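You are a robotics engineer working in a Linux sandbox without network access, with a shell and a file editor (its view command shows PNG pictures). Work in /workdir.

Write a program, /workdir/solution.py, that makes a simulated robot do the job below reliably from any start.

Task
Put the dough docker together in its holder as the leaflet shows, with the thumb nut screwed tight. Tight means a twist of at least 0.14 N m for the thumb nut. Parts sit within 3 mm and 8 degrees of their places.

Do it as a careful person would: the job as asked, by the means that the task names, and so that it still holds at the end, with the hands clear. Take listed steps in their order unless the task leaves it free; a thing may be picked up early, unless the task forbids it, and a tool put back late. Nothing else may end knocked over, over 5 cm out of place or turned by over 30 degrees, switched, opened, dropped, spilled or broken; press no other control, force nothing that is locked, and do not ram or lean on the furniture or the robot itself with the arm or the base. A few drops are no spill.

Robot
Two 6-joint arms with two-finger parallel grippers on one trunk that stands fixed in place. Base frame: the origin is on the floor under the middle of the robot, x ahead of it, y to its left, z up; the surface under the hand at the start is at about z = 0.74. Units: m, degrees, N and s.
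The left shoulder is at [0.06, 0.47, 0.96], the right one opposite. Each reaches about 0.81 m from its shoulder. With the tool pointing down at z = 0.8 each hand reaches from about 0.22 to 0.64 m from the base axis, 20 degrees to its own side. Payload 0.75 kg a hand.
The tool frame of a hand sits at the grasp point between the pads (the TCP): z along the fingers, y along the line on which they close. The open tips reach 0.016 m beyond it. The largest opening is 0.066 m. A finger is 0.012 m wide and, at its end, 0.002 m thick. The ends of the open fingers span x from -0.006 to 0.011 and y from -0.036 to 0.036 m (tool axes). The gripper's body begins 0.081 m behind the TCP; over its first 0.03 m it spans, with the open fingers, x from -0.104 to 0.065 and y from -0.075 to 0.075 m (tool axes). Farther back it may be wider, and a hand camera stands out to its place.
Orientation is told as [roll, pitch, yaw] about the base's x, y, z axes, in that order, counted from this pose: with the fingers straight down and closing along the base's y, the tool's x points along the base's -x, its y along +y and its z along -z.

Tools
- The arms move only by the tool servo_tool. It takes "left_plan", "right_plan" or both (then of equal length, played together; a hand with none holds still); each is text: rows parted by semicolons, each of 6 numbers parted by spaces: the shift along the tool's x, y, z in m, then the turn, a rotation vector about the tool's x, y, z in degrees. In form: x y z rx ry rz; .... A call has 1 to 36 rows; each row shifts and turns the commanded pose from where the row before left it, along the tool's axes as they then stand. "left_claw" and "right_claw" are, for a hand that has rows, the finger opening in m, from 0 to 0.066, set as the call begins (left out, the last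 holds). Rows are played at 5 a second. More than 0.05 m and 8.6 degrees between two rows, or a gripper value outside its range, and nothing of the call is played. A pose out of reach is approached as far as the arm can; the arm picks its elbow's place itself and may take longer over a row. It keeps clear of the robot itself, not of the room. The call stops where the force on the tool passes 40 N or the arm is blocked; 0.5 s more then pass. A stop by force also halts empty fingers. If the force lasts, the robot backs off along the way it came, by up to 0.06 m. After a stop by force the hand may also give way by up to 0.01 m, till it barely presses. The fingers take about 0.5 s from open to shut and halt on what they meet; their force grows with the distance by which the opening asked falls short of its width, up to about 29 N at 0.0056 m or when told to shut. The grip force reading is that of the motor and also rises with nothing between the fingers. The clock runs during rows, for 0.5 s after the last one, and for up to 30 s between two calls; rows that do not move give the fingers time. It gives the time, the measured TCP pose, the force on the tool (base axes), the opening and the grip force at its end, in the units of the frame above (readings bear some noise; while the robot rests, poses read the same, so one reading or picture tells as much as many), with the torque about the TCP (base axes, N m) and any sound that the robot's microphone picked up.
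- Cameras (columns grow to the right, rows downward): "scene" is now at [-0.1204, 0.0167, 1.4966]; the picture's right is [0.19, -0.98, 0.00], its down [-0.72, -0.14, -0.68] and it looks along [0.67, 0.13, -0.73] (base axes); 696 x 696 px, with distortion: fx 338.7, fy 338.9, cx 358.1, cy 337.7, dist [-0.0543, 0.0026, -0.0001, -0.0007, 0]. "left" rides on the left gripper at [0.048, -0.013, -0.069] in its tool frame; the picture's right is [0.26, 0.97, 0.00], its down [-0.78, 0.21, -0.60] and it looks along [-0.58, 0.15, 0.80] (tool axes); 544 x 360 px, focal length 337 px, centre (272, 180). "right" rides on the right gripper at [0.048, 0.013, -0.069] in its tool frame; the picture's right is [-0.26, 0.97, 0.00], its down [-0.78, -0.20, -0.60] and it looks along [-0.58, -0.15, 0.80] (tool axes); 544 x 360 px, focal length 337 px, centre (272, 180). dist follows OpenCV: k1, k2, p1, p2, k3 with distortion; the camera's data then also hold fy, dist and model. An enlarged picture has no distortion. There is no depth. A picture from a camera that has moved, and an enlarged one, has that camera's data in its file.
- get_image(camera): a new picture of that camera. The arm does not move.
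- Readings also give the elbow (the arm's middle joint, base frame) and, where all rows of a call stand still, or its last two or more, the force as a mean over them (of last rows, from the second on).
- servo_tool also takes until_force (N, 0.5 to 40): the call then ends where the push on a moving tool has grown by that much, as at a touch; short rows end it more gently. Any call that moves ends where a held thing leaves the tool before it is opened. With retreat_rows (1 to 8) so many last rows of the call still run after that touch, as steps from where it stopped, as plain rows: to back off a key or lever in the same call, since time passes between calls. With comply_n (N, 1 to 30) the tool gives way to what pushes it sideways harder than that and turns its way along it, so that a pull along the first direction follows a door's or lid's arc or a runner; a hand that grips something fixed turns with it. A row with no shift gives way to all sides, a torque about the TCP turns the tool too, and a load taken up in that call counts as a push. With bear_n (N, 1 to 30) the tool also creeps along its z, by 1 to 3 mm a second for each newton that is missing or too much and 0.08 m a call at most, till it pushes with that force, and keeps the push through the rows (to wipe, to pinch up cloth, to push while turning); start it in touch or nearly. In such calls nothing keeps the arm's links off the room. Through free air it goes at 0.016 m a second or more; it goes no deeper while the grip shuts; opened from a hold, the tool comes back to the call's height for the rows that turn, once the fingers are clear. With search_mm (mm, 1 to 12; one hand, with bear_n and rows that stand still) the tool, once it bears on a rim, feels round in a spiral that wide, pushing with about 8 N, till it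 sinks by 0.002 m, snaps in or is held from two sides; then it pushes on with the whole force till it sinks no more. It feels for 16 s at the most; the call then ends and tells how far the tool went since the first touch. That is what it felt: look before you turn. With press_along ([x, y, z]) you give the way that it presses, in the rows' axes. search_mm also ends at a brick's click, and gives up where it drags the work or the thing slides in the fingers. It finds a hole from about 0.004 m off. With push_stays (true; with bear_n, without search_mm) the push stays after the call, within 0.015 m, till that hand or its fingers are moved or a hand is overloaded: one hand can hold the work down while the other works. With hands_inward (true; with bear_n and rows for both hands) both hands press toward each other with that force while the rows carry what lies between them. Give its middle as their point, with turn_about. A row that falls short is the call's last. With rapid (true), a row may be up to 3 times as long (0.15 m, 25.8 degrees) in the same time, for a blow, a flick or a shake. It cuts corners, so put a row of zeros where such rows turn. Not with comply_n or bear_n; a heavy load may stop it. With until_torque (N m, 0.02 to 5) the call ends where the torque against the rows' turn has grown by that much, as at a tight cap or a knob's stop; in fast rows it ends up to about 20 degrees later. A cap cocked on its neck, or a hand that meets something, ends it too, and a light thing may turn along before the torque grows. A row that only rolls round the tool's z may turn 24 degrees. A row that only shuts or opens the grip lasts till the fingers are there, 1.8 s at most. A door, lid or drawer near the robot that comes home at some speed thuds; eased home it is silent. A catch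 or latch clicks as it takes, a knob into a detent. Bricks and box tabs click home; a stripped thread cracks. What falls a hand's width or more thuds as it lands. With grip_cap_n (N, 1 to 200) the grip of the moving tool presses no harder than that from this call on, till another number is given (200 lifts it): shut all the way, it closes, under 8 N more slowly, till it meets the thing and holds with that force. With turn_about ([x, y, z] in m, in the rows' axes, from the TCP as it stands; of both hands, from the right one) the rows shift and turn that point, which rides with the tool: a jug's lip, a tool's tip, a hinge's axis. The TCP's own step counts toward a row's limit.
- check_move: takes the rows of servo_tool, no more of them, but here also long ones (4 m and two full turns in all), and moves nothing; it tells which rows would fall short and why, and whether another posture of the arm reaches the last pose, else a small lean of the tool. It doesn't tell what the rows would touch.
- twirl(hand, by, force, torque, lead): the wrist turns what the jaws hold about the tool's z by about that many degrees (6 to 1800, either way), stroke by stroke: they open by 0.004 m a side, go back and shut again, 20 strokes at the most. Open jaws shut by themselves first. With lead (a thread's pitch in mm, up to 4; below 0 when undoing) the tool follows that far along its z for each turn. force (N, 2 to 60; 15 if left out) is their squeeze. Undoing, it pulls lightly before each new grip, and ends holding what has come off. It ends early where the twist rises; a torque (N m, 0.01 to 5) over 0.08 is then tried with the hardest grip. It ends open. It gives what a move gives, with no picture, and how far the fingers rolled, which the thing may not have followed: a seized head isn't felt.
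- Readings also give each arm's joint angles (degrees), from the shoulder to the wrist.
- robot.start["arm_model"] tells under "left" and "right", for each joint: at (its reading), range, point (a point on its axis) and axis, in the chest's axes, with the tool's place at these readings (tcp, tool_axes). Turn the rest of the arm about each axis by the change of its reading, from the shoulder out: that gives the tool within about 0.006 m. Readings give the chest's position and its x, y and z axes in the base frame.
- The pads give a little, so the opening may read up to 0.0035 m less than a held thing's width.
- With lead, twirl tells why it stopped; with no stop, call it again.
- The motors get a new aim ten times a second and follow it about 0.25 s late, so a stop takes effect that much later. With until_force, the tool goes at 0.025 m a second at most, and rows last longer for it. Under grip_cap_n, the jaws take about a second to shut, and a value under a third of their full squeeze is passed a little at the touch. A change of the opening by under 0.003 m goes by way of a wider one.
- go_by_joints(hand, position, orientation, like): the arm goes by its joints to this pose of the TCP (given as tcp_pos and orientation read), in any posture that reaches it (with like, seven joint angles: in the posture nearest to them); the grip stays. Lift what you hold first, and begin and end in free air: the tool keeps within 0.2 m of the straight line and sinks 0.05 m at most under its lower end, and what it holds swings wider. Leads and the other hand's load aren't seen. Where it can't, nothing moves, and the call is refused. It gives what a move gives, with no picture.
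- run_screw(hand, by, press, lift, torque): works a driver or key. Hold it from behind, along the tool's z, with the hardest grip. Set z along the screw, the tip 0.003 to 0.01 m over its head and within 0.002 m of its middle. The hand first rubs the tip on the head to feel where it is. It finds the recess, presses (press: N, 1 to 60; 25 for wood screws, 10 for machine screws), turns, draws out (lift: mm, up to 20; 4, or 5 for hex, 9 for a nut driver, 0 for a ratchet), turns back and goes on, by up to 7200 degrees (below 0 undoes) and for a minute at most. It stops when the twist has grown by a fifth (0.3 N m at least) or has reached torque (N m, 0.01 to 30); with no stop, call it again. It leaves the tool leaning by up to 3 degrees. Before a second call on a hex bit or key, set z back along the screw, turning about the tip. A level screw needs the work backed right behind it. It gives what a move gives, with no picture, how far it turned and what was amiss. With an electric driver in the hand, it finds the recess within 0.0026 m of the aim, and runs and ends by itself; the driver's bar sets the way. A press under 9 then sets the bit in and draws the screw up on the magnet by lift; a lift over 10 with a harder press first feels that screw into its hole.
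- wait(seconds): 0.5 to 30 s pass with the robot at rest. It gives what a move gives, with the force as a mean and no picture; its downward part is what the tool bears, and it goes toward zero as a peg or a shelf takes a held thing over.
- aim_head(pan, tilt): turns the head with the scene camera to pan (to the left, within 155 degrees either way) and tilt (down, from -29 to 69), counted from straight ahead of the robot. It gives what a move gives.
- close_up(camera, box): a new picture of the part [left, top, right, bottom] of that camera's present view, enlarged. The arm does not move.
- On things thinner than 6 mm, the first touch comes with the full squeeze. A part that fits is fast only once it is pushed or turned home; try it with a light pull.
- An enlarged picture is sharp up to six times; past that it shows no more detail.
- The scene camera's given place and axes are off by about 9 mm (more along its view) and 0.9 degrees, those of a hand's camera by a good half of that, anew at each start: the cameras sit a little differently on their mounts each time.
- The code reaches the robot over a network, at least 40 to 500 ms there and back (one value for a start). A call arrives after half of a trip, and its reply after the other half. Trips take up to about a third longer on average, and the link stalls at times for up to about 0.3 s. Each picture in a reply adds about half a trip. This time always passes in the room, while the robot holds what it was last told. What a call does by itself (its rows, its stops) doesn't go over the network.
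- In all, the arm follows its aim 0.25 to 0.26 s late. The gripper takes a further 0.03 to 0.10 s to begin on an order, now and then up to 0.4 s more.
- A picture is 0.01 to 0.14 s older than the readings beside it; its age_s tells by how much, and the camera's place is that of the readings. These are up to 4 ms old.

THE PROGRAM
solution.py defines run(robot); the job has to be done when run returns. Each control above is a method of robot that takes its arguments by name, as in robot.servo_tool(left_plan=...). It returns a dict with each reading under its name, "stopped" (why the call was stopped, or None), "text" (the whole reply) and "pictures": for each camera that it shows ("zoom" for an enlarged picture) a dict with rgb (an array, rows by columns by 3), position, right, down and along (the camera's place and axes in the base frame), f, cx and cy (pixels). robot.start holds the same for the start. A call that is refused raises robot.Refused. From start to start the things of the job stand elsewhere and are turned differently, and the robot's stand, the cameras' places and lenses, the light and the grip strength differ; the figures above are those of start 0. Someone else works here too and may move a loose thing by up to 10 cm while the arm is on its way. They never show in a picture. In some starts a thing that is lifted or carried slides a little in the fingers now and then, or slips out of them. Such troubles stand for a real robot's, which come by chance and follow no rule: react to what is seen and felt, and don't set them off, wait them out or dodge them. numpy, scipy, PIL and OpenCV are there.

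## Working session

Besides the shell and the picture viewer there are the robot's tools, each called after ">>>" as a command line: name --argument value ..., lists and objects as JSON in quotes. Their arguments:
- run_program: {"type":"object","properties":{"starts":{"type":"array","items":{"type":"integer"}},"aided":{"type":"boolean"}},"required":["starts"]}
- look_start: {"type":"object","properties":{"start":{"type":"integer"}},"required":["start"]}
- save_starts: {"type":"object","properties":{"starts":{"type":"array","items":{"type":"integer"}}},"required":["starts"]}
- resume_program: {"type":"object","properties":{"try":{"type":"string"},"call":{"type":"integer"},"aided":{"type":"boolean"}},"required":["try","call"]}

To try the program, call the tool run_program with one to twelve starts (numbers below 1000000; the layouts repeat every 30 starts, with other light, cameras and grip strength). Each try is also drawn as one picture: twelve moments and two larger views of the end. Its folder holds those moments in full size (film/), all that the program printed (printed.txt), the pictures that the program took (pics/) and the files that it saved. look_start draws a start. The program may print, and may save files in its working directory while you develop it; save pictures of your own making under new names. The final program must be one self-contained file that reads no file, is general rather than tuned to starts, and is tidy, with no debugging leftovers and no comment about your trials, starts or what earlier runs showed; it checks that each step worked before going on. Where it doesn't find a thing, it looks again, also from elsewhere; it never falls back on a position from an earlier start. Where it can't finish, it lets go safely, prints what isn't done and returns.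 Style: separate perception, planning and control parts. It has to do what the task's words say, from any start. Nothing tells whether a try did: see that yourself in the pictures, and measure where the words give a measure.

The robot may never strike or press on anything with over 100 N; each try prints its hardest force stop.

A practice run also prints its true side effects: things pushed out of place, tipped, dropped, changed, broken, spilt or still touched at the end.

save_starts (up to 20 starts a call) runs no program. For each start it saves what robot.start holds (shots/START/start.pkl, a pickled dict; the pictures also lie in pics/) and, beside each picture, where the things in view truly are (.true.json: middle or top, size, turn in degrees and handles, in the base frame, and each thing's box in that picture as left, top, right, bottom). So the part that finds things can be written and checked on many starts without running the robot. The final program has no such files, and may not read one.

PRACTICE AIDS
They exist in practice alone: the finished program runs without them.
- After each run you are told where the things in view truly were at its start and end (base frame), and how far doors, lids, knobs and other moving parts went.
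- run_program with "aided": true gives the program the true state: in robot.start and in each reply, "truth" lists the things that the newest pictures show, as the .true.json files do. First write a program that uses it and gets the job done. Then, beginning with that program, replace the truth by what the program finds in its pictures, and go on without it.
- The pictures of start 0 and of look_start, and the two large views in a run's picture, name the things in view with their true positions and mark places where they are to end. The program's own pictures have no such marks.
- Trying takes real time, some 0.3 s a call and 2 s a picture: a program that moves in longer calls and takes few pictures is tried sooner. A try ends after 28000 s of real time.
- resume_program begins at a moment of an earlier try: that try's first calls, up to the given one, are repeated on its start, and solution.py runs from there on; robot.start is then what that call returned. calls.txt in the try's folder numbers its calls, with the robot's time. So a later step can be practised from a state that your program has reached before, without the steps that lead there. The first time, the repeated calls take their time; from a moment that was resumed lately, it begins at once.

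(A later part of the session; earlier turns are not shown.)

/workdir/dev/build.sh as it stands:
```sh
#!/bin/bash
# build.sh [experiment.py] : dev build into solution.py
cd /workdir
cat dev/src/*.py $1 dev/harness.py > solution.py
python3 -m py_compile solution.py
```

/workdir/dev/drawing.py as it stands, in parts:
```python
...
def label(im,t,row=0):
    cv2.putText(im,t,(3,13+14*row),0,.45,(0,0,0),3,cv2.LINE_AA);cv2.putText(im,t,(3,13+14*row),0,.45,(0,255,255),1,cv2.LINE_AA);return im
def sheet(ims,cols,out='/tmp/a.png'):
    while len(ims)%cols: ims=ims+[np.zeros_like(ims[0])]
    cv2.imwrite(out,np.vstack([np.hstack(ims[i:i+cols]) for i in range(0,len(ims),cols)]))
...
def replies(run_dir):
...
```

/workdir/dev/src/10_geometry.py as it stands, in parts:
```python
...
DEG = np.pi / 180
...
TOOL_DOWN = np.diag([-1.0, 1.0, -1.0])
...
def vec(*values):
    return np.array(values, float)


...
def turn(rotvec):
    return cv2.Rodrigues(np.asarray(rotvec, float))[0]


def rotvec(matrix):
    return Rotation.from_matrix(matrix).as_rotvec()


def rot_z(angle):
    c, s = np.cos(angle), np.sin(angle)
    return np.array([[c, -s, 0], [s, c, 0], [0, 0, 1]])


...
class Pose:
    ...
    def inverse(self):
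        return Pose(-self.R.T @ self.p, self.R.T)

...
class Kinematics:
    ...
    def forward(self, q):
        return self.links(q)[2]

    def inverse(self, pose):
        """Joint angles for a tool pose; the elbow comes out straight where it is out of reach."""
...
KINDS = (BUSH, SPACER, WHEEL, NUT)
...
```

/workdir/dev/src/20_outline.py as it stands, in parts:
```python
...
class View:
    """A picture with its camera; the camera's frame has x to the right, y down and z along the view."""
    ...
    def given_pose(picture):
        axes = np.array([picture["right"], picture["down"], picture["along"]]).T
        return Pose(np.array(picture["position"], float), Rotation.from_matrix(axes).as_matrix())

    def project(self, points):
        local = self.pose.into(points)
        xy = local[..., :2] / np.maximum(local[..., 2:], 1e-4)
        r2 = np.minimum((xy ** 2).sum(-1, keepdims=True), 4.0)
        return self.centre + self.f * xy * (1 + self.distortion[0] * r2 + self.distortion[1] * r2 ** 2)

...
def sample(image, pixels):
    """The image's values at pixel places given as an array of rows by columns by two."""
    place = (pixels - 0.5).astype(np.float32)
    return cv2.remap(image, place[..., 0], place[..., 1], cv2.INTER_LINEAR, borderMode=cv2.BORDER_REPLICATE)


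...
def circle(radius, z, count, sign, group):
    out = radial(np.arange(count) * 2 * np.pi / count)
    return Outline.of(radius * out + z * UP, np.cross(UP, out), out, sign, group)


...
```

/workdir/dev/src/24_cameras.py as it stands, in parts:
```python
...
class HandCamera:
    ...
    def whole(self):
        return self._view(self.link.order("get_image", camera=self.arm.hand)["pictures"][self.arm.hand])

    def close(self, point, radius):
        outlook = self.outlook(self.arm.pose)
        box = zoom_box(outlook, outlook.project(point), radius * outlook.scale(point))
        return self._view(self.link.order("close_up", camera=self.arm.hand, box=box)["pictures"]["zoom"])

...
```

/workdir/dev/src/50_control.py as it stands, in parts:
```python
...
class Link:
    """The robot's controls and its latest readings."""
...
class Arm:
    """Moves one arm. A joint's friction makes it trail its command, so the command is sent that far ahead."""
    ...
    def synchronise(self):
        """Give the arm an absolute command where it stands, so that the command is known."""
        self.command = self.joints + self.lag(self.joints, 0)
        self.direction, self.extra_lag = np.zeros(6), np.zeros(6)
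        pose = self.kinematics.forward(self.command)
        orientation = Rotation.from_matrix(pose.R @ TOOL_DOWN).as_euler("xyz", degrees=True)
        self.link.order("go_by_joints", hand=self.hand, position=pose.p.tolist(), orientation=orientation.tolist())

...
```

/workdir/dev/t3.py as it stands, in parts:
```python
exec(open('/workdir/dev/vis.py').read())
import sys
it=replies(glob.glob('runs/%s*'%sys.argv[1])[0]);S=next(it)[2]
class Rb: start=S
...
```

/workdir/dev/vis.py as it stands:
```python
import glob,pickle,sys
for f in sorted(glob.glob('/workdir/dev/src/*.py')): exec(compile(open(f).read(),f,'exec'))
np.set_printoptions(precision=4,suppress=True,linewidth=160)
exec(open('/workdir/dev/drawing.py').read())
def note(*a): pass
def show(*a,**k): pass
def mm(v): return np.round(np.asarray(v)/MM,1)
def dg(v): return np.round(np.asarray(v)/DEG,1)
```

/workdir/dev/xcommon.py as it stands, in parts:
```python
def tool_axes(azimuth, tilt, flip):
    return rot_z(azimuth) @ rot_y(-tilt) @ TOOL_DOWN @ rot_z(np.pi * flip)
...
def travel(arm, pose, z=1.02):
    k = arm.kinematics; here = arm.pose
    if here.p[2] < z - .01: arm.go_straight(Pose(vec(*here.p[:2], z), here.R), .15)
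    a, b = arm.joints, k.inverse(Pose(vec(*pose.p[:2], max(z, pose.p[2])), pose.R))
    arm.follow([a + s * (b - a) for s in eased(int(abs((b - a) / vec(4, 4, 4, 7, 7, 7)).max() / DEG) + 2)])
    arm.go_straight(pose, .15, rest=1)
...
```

```bash
cd /workdir && cat > dev/texts.py <<'E'
exec(open('/workdir/dev/vis.py').read())
import sys,re
n=-1
for name,a,r in replies(glob.glob('runs/%s*'%sys.argv[1])[0]):
    n+=1
    if isinstance(r,str): print(n,name,r);continue
    odd=[l for l in r['text'].split('\n') if l.strip() and not re.match(r"(time|left_|right_|chest|head pan|left joints allow|right joints allow)",l) and name not in('close_up','get_image')]
    if odd or r['stopped']: print(n,name,r['stopped'],[o[:400] for o in odd])
E
python3 dev/texts.py 009 | head -30; head -20 runs/009_start0/calls.txt | tr '\n' ';'
```

```text
11 servo_tool None ["left hand out of reach, approached as far as the arm can: row 2 (row 2: the arm would meet the robot's body; short by 0.004 m and 0.0 degrees)"]
15 servo_tool None ["left hand out of reach, approached as far as the arm can: row 3 (row 3: the arm would meet the robot's body; short by 0.01 m and 0.0 degrees)"]
102 servo_tool None ['left hand out of reach, approached as far as the arm can: row 5 (row 5: joint 6 at its end (1 is at the shoulder); short by 0.02 m and 1.0 degrees)']
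1 0.8 s go_by_joints;2 1.6 s go_by_joints;3 1.6 s get_image;4 5.3 s servo_tool;5 6.2 s servo_tool;6 7.2 s servo_tool;7 15.0 s servo_tool;8 16.4 s servo_tool;9 19.0 s servo_tool;10 19.0 s close_up;11 20.1 s servo_tool;12 21.1 s servo_tool;13 22.0 s servo_tool;14 22.1 s close_up;15 23.3 s servo_tool;16 24.5 s servo_tool;17 25.4 s servo_tool;18 25.5 s close_up;19 29.3 s servo_tool;20 29.4 s close_up;
```

```bash
cd /workdir && cat > dev/x2.py <<'E'
def run(robot):
    link = Link(robot); L, Rr = Arm(link, 'left'), Arm(link, 'right')
    L.synchronise(); Rr.synchronise()
    travel(Rr, Pose(vec(.3, -.55, 1.05), TOOL_DOWN))
    out = []
    for az, tilt, flip in [(0, 0, 0), (-90, 0, 0), (-20, 25, 1), (-30, -15, 0), (-70, 25, 1)]:
        R = tool_axes(az * DEG, tilt * DEG, flip)
        travel(L, Pose(vec(.35, .2, 1.0), R), 1.0); c = L.kinematics.forward(L.command)
        for y in (0, .15, .3, .4, .47, .6):
            for x in np.arange(.12, .38, .03):
                P = [c, Pose(vec(.35, y, .95), R), Pose(vec(x, y, .95), R), Pose(vec(x, y, .72), R)]
                rows = ';'.join(' '.join('%.5f' % v for v in (*(a.inverse() @ b).p, *rotvec((a.inverse() @ b).R) / DEG)) for a, b in zip(P, P[1:]))
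                r = robot.check_move(left_plan=rows); out.append((az, tilt, flip, x, y, r['text']))
                note(az, tilt, flip, round(x, 2), y, r['text'].replace('\n', ' | '), list(r) if len(out) == 1 else '')
    pickle.dump(out, open('probe.pkl', 'wb'))
E
dev/build.sh "dev/xcommon.py dev/x2.py"
```

```text
(no output)
```

>>> run_program --starts '[0]' --aided true

```text
start 0: the program ran to its end; ended at 49 s after 284 calls; force stops 0; side effects: none; picture: runs/010_start0/film.png
truly, at the start (base frame, m): end bush middle [0.599, -0.159, 0.745], turned 2.0 degrees; pin wheel middle [0.222, 0.221, 0.746], turned -2.0 degrees; wheel spacer middle [0.269, 0.471, 0.745], turned 8.0 degrees; pin wheel middle [0.369, 0.412, 0.746], turned 83.0 degrees; wheel spacer middle [0.327, 0.273, 0.745], turned -48.0 degrees; pin wheel middle [0.453, 0.236, 0.746], turned 40.0 degrees; wheel spacer middle [0.38, -0.11, 0.745], turned 77.0 degrees; pin wheel middle [0.509, 0.425, 0.746], turned -175.0 degrees; wheel spacer middle [0.267, 0.095, 0.745], turned -99.0 degrees; pin wheel middle [0.542, 0.229, 0.746], turned 96.0 degrees; wheel spacer middle [0.513, 0.055, 0.745], turned 0.0 degrees; pin wheel middle [0.233, 0.309, 0.746], turned -74.0 degrees; end bush middle [0.255, -0.132, 0.745], turned -15.0 degrees; thumb nut middle [0.319, -0.024, 0.75], turned -105.0 degrees; docker frame middle [0.4, 0.074, 0.842], turned -90.0 degrees; flower batter mould middle [0.375, -0.29, 0.759], turned -110.0 degrees
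truly, at the end (base frame, m): end bush middle [0.599, -0.159, 0.745], turned 2.0 degrees; pin wheel middle [0.222, 0.221, 0.746], turned -2.0 degrees; wheel spacer middle [0.269, 0.471, 0.745], turned 8.0 degrees; pin wheel middle [0.369, 0.412, 0.746], turned 83.0 degrees; wheel spacer middle [0.327, 0.273, 0.745], turned -48.0 degrees; pin wheel middle [0.453, 0.236, 0.746], turned 40.0 degrees; wheel spacer middle [0.38, -0.11, 0.745], turned 77.0 degrees; pin wheel middle [0.509, 0.425, 0.746], turned -175.0 degrees; wheel spacer middle [0.267, 0.095, 0.745], turned -99.0 degrees; pin wheel middle [0.542, 0.229, 0.746], turned 96.0 degrees; wheel spacer middle [0.513, 0.055, 0.745], turned 0.0 degrees; pin wheel middle [0.233, 0.309, 0.746], turned -74.0 degrees; end bush middle [0.255, -0.132, 0.745], turned -15.0 degrees; thumb nut middle [0.319, -0.024, 0.75], turned -105.0 degrees; docker frame middle [0.4, 0.074, 0.842], turned -90.0 degrees; rosette board middle [0.4, -0.58, 0.754], turned -90.0 degrees
```

```bash
cd /workdir; head -3 runs/010_start0/trace.txt | cut -c1-600; python3 - <<'E'
import pickle,re,collections
o=pickle.load(open('runs/010_start0/probe.pkl','rb'))
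d=collections.defaultdict(list)
for az,t,f,x,y,txt in o:
    m=re.findall(r"row (\d+): ([^;]*); short by ([\d.]+) m",txt)
    d[az,t,f,y].append(' '.join('%s%s%3d'%(a,'B' if 'body' in b else 'J' if 'joint' in b else '?',float(c)*1000) for a,b,c in m) or '-')
for k,v in d.items(): print(k,' | '.join(v))
print(set(re.sub(r'[\d.]+','N',b) for r in o for a,b,c in re.findall(r"row (\d+): ([^;]*); short by ([\d.]+) m",r[-1])))
E
```

```text
[   7    9.7] 0 0 0 0.12 0 left hand would fall short: row 3 (row 3: the arm would meet the robot's body; short by 0.133 m and 0.0 degrees; no clear posture reaches the last pose from here) ['stopped', 'text', 'left hand would fall short', 'truth', 'pictures']
[   8    9.7] 0 0 0 0.15 0 left hand would fall short: row 3 (row 3: the arm would meet the robot's body; short by 0.133 m and 0.0 degrees; no clear posture reaches the last pose from here) 
[   9    9.7] 0 0 0 0.18 0 left hand would fall short: row 3 (row 3: the arm would meet the robot's body; short by 0.133 m and 0.0 degrees; no clear posture reaches the last pose from here) 
(0, 0, 0, 0) 3B133 | 3B133 | 3B133 | 3B 46 | 3B 35 | - | - | - | -
(0, 0, 0, 0.15) 3B134 | 3B134 | 3B134 | 3B 48 | 3B 37 | - | - | - | -
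(0, 0, 0, 0.3) 3B134 | 3B134 | 3B135 | 3B 47 | 3B 36 | - | - | - | -
(0, 0, 0, 0.4) 2B  3 | 3B210 | 3B147 | 3B 46 | 3B 35 | - | - | - | -
(0, 0, 0, 0.47) 2B 10 | 3B214 | 3B164 | 3B108 | 3B 32 | - | - | - | -
(0, 0, 0, 0.6) 3B164 | 3B142 | 3B129 | 3B 44 | 3B 35 | - | - | - | -
(-90, 0, 0, 0) 3B133 | 3B133 | 3B133 | 3B134 | 3B 44 | - | - | - | -
(-90, 0, 0, 0.15) 3B134 | 3B134 | 3B134 | 3B134 | 3B 45 | - | - | - | -
(-90, 0, 0, 0.3) 3B134 | 3B134 | 3B134 | 3B134 | 3B 45 | - | - | - | -
(-90, 0, 0, 0.4) 2B  9 | 3B215 | 3B195 | 3B142 | 3B 44 | - | - | - | -
(-90, 0, 0, 0.47) 2B 40 | 2B 10 | 3B210 | 3B158 | 3B 88 | - | - | - | -
(-90, 0, 0, 0.6) 3B136 | 3B129 | 3B129 | 3B131 | 3B 42 | - | - | - | -
(-20, 25, 1, 0) 3B133 | 3B133 | 3B133 | 3B109 | 3B 81 | 3B 76 | 3B 76 | - | -
(-20, 25, 1, 0.15) 3B134 | 3B134 | 3B134 | 3B110 | 3B 83 | 3B 76 | 3B 76 | - | -
(-20, 25, 1, 0.3) 3B134 | 3B134 | 3B134 | 3B112 | 3B 91 | 3B 77 | 3B 76 | - | -
(-20, 25, 1, 0.4) 1J 50 | 1J 50 | 1J 50 | 1J 50 | 1J 50 | 1J 50 | 1J 50 | 1J 50 | 1J 50
(-20, 25, 1, 0.47) 1J122 | 1J122 | 1J122 | 1J122 | 1J122 | 1J122 | 1J122 | 1J122 | 1J122
(-20, 25, 1, 0.6) 1J253 | 1J253 | 1J253 | 1J253 | 1J253 | 1J253 | 1J253 | 1J253 | 1J253
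(-30, -15, 0, 0) 1? 32 | 1? 32 | 1? 32 | 1? 32 | 1? 32 | 1? 32 | 1? 32 | 1? 32 | 1? 32
(-30, -15, 0, 0.15) 3B135 | 3B136 | 3B135 | 3B102 | - | - | - | - | -
(-30, -15, 0, 0.3) 3B135 | 3B135 | 3B135 | 3B102 | - | - | - | - | -
(-30, -15, 0, 0.4) 3B216 | 3B193 | 3B135 | 3B 99 | - | - | - | - | -
(-30, -15, 0, 0.47) 2B 30 | 3B230 | 3B198 | 3B102 | - | - | - | - | -
(-30, -15, 0, 0.6) 3B166 | 3B144 | 3B129 | 3B 98 | - | - | - | - | -
(-70, 25, 1, 0) 2J128 | 2J100 | 2J 72 | 2J 43 | 2J 12 | - | - | - | -
(-70, 25, 1, 0.15) 2J 69 | 2J 38 | 2J  9 | 3B131 | 3B 96 | - | - | - | -
(-70, 25, 1, 0.3) 2J  7 | 3B185 | 3B163 | 3B140 | 3B 96 | - | - | - | -
(-70, 25, 1, 0.4) 2B 28 | 3B229 | 3B178 | 3B158 | 3B111 | - | - | - | -
(-70, 25, 1, 0.47) 2B 42 | 2B 12 | 3B210 | 3B171 | 3B125 | - | - | - | -
(-70, 25, 1, 0.6) 3B130 | 3B129 | 3B129 | 3B125 | 3B 63 | - | - | - | -
{'the arm is stretched', 'joint N at its end (N is at the shoulder)', "the arm would meet the robot's body"}
```

```bash
cd /workdir
cat > dev/t4.py <<'E'
exec(open('/workdir/dev/vis.py').read())
import json
ims=[]
for s in range(20):
    S=pickle.load(open(f'shots/{s}/start.pkl','rb'));c=S['pictures']['scene'];v=View(c,View.given_pose(c))
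    T=json.load(open(f'shots/{s}/pics/000_scene.true.json'))['things'];F=[t for t in T if t['name']=='docker frame'][0]['centre']
    X,Y=np.meshgrid(np.arange(.42,-.3,-.0025)+F[0],np.arange(.55,-.45,-.0025)+F[1],indexing='ij')
    P=v.project(np.stack([X,Y,X*0+.74],-1));im=sample(np.ascontiguousarray(v.rgb[...,::-1]),P)
    for t in T:
        if t['name'] in [k.name for k in KINDS]: cv2.circle(im,(int((F[1]+.55-t['centre'][1])/.0025),int((F[0]+.42-t['centre'][0])/.0025)),int(t['size'][0]/.005)+1,(255,0,255),1)
    ims.append(label(im,str(s)))
sheet(ims,4)
E
python3 dev/t4.py
```

```text
(no output)
```

View /tmp/a.png

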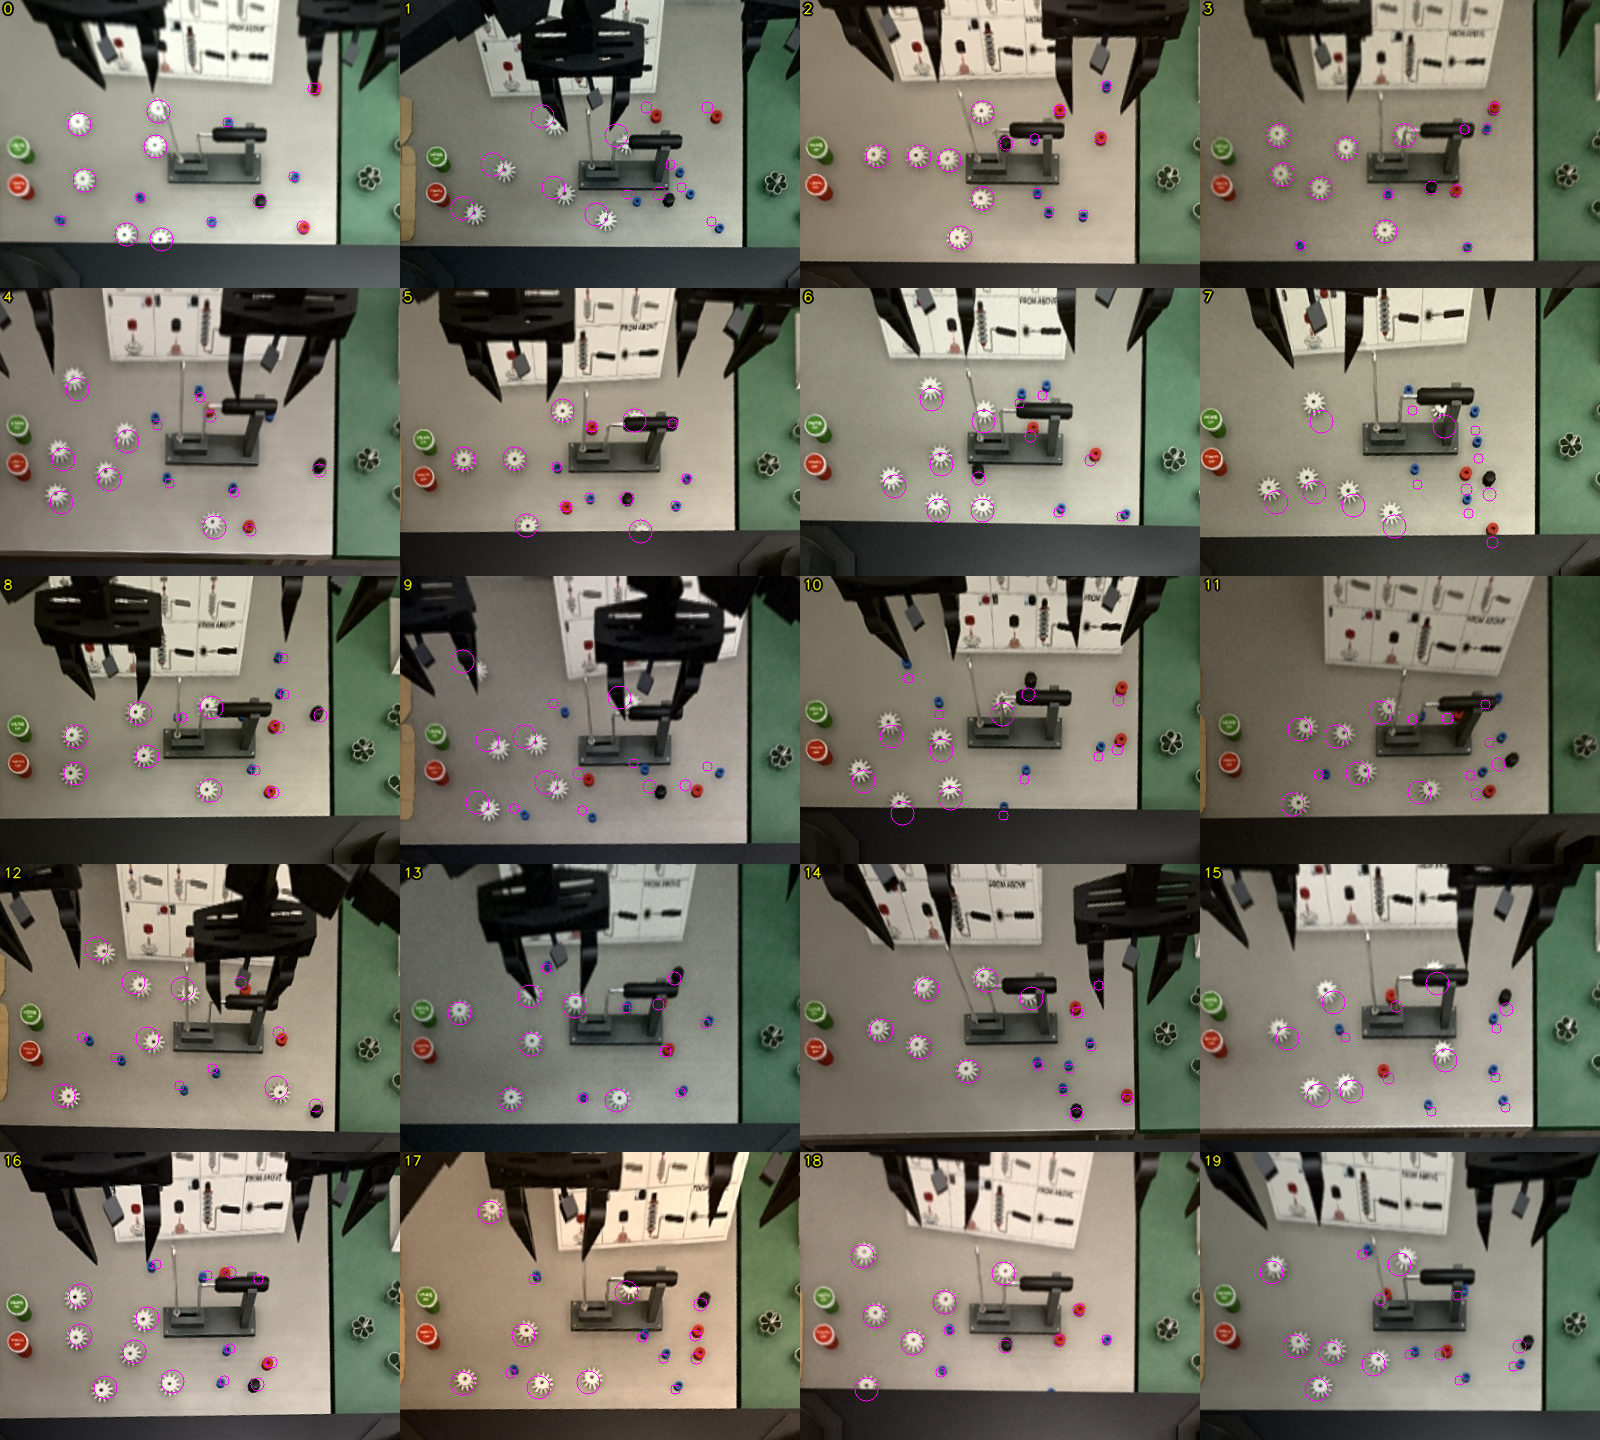

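```bash
cd /workdir && cat > dev/t5.py <<'E'
exec(open('/workdir/dev/vis.py').read())
run='runs/006_start0';L={e['n']:e for e in pickle.load(open(run+'/log.pkl','rb'))}
im=cv2.imread(run+'/n004.png');im=cv2.resize(im[120:400,230:560],None,fx=4,fy=4,interpolation=cv2.INTER_CUBIC);cv2.imwrite('/tmp/a.png',im)
print(L[4]['reply']['cams'])
E
python3 dev/t5.py
```

```text
{'scene': {'position': array([-0.1294,  0.0165,  1.485 ]), 'right': array([ 0.2076, -0.9782,  0.    ]), 'down': array([-0.802 , -0.1702, -0.5726]), 'along': array([ 0.5601,  0.1188, -0.8199]), 'f': 338.7, 'cx': 358.1, 'cy': 337.7, 'fy': 338.9, 'dist': array([-0.0543,  0.0026, -0.0001, -0.0007,  0.    ]), 'model': 'radial', 'age_s': 0.04}}
```

View /tmp/a.png

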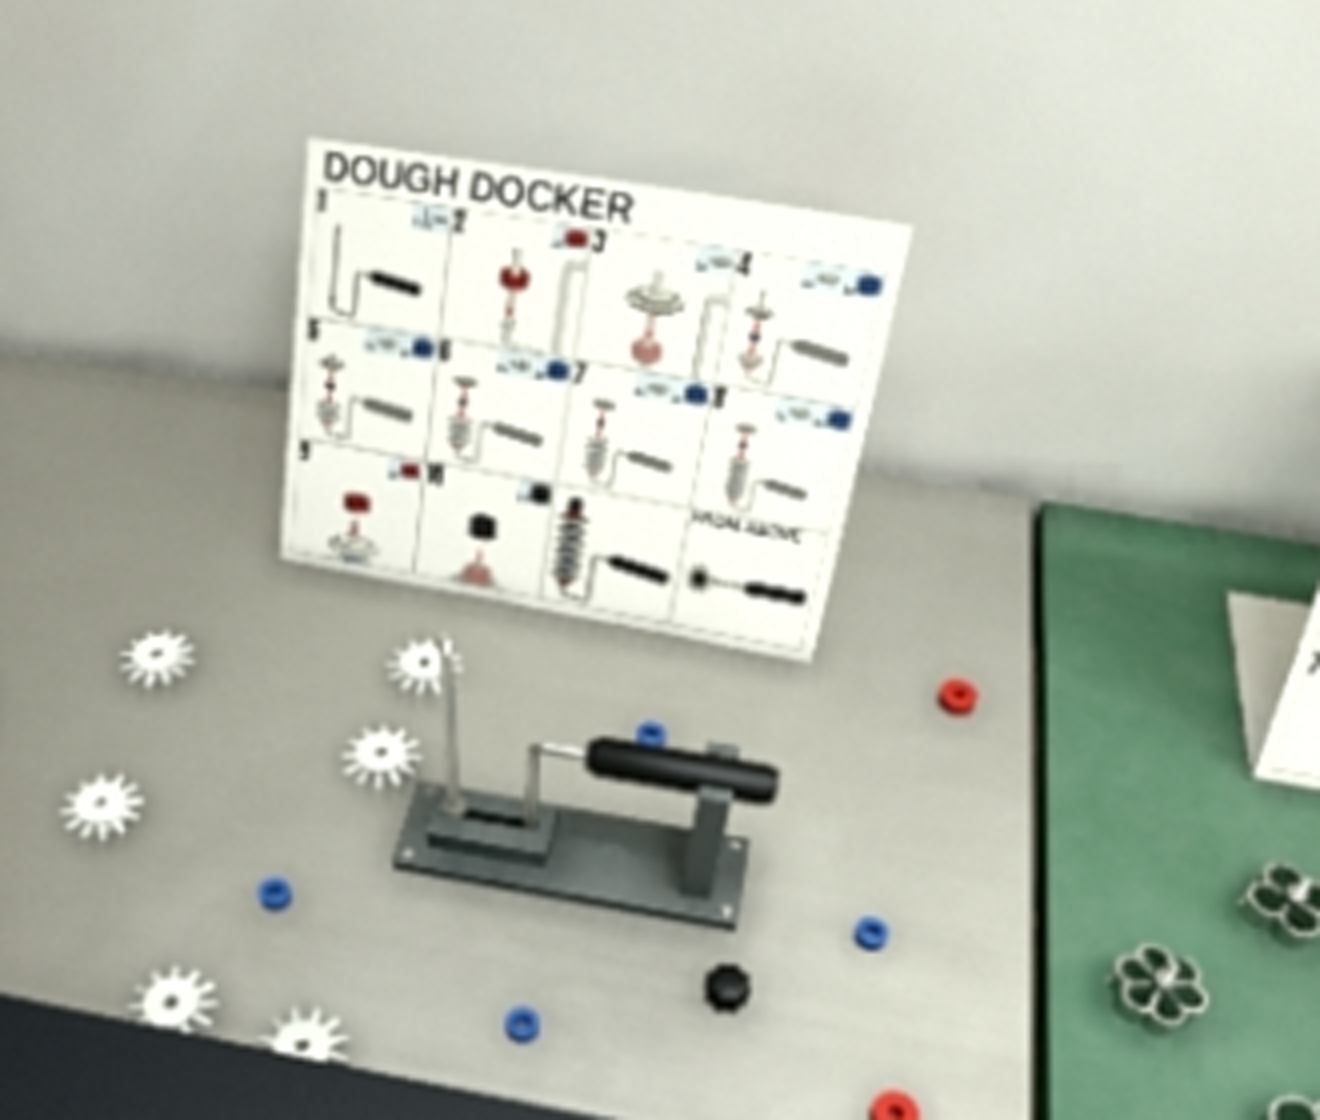

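```bash
cd /workdir && cat >> dev/t5.py <<'E'
from scipy.optimize import least_squares
c=dict(L[4]['reply']['cams']['scene']);c['rgb']=cv2.imread(run+'/n004.png');g=View.given_pose(c);x=pickle.load(open('dev/scenecal0.pkl','rb'));v=View(c,Pose(g.p+x[:3],turn(x[3:])@g.R))
px=np.array([(281,556),(811,660),(309,138),(912,226)])/4+[230,120]
def f(z):
    X,Y,a,w,h,l=z;P=np.array([[0,w/2,0],[0,-w/2,0],[h*np.sin(l),w/2,h*np.cos(l)],[h*np.sin(l),-w/2,h*np.cos(l)]])
    return (v.project(P@rot_z(a).T+[X,Y,.742])-px).ravel()
r=least_squares(f,[.6,.1,0,.4,.3,.3]);print(r.x,r.x[5]/DEG,r.fun)
E
python3 dev/t5.py
```

```text
{'scene': {'position': array([-0.1294,  0.0165,  1.485 ]), 'right': array([ 0.2076, -0.9782,  0.    ]), 'down': array([-0.802 , -0.1702, -0.5726]), 'along': array([ 0.5601,  0.1188, -0.8199]), 'f': 338.7, 'cx': 358.1, 'cy': 337.7, 'fy': 338.9, 'dist': array([-0.0543,  0.0026, -0.0001, -0.0007,  0.    ]), 'model': 'radial', 'age_s': 0.04}}
[ 0.6275  0.1609 -0.055   0.4226  0.3007  0.5201] 29.798981461257622 [ 0.0049 -0.0412 -0.0467  0.0293 -0.0077  0.0789  0.0459 -0.0651]
```

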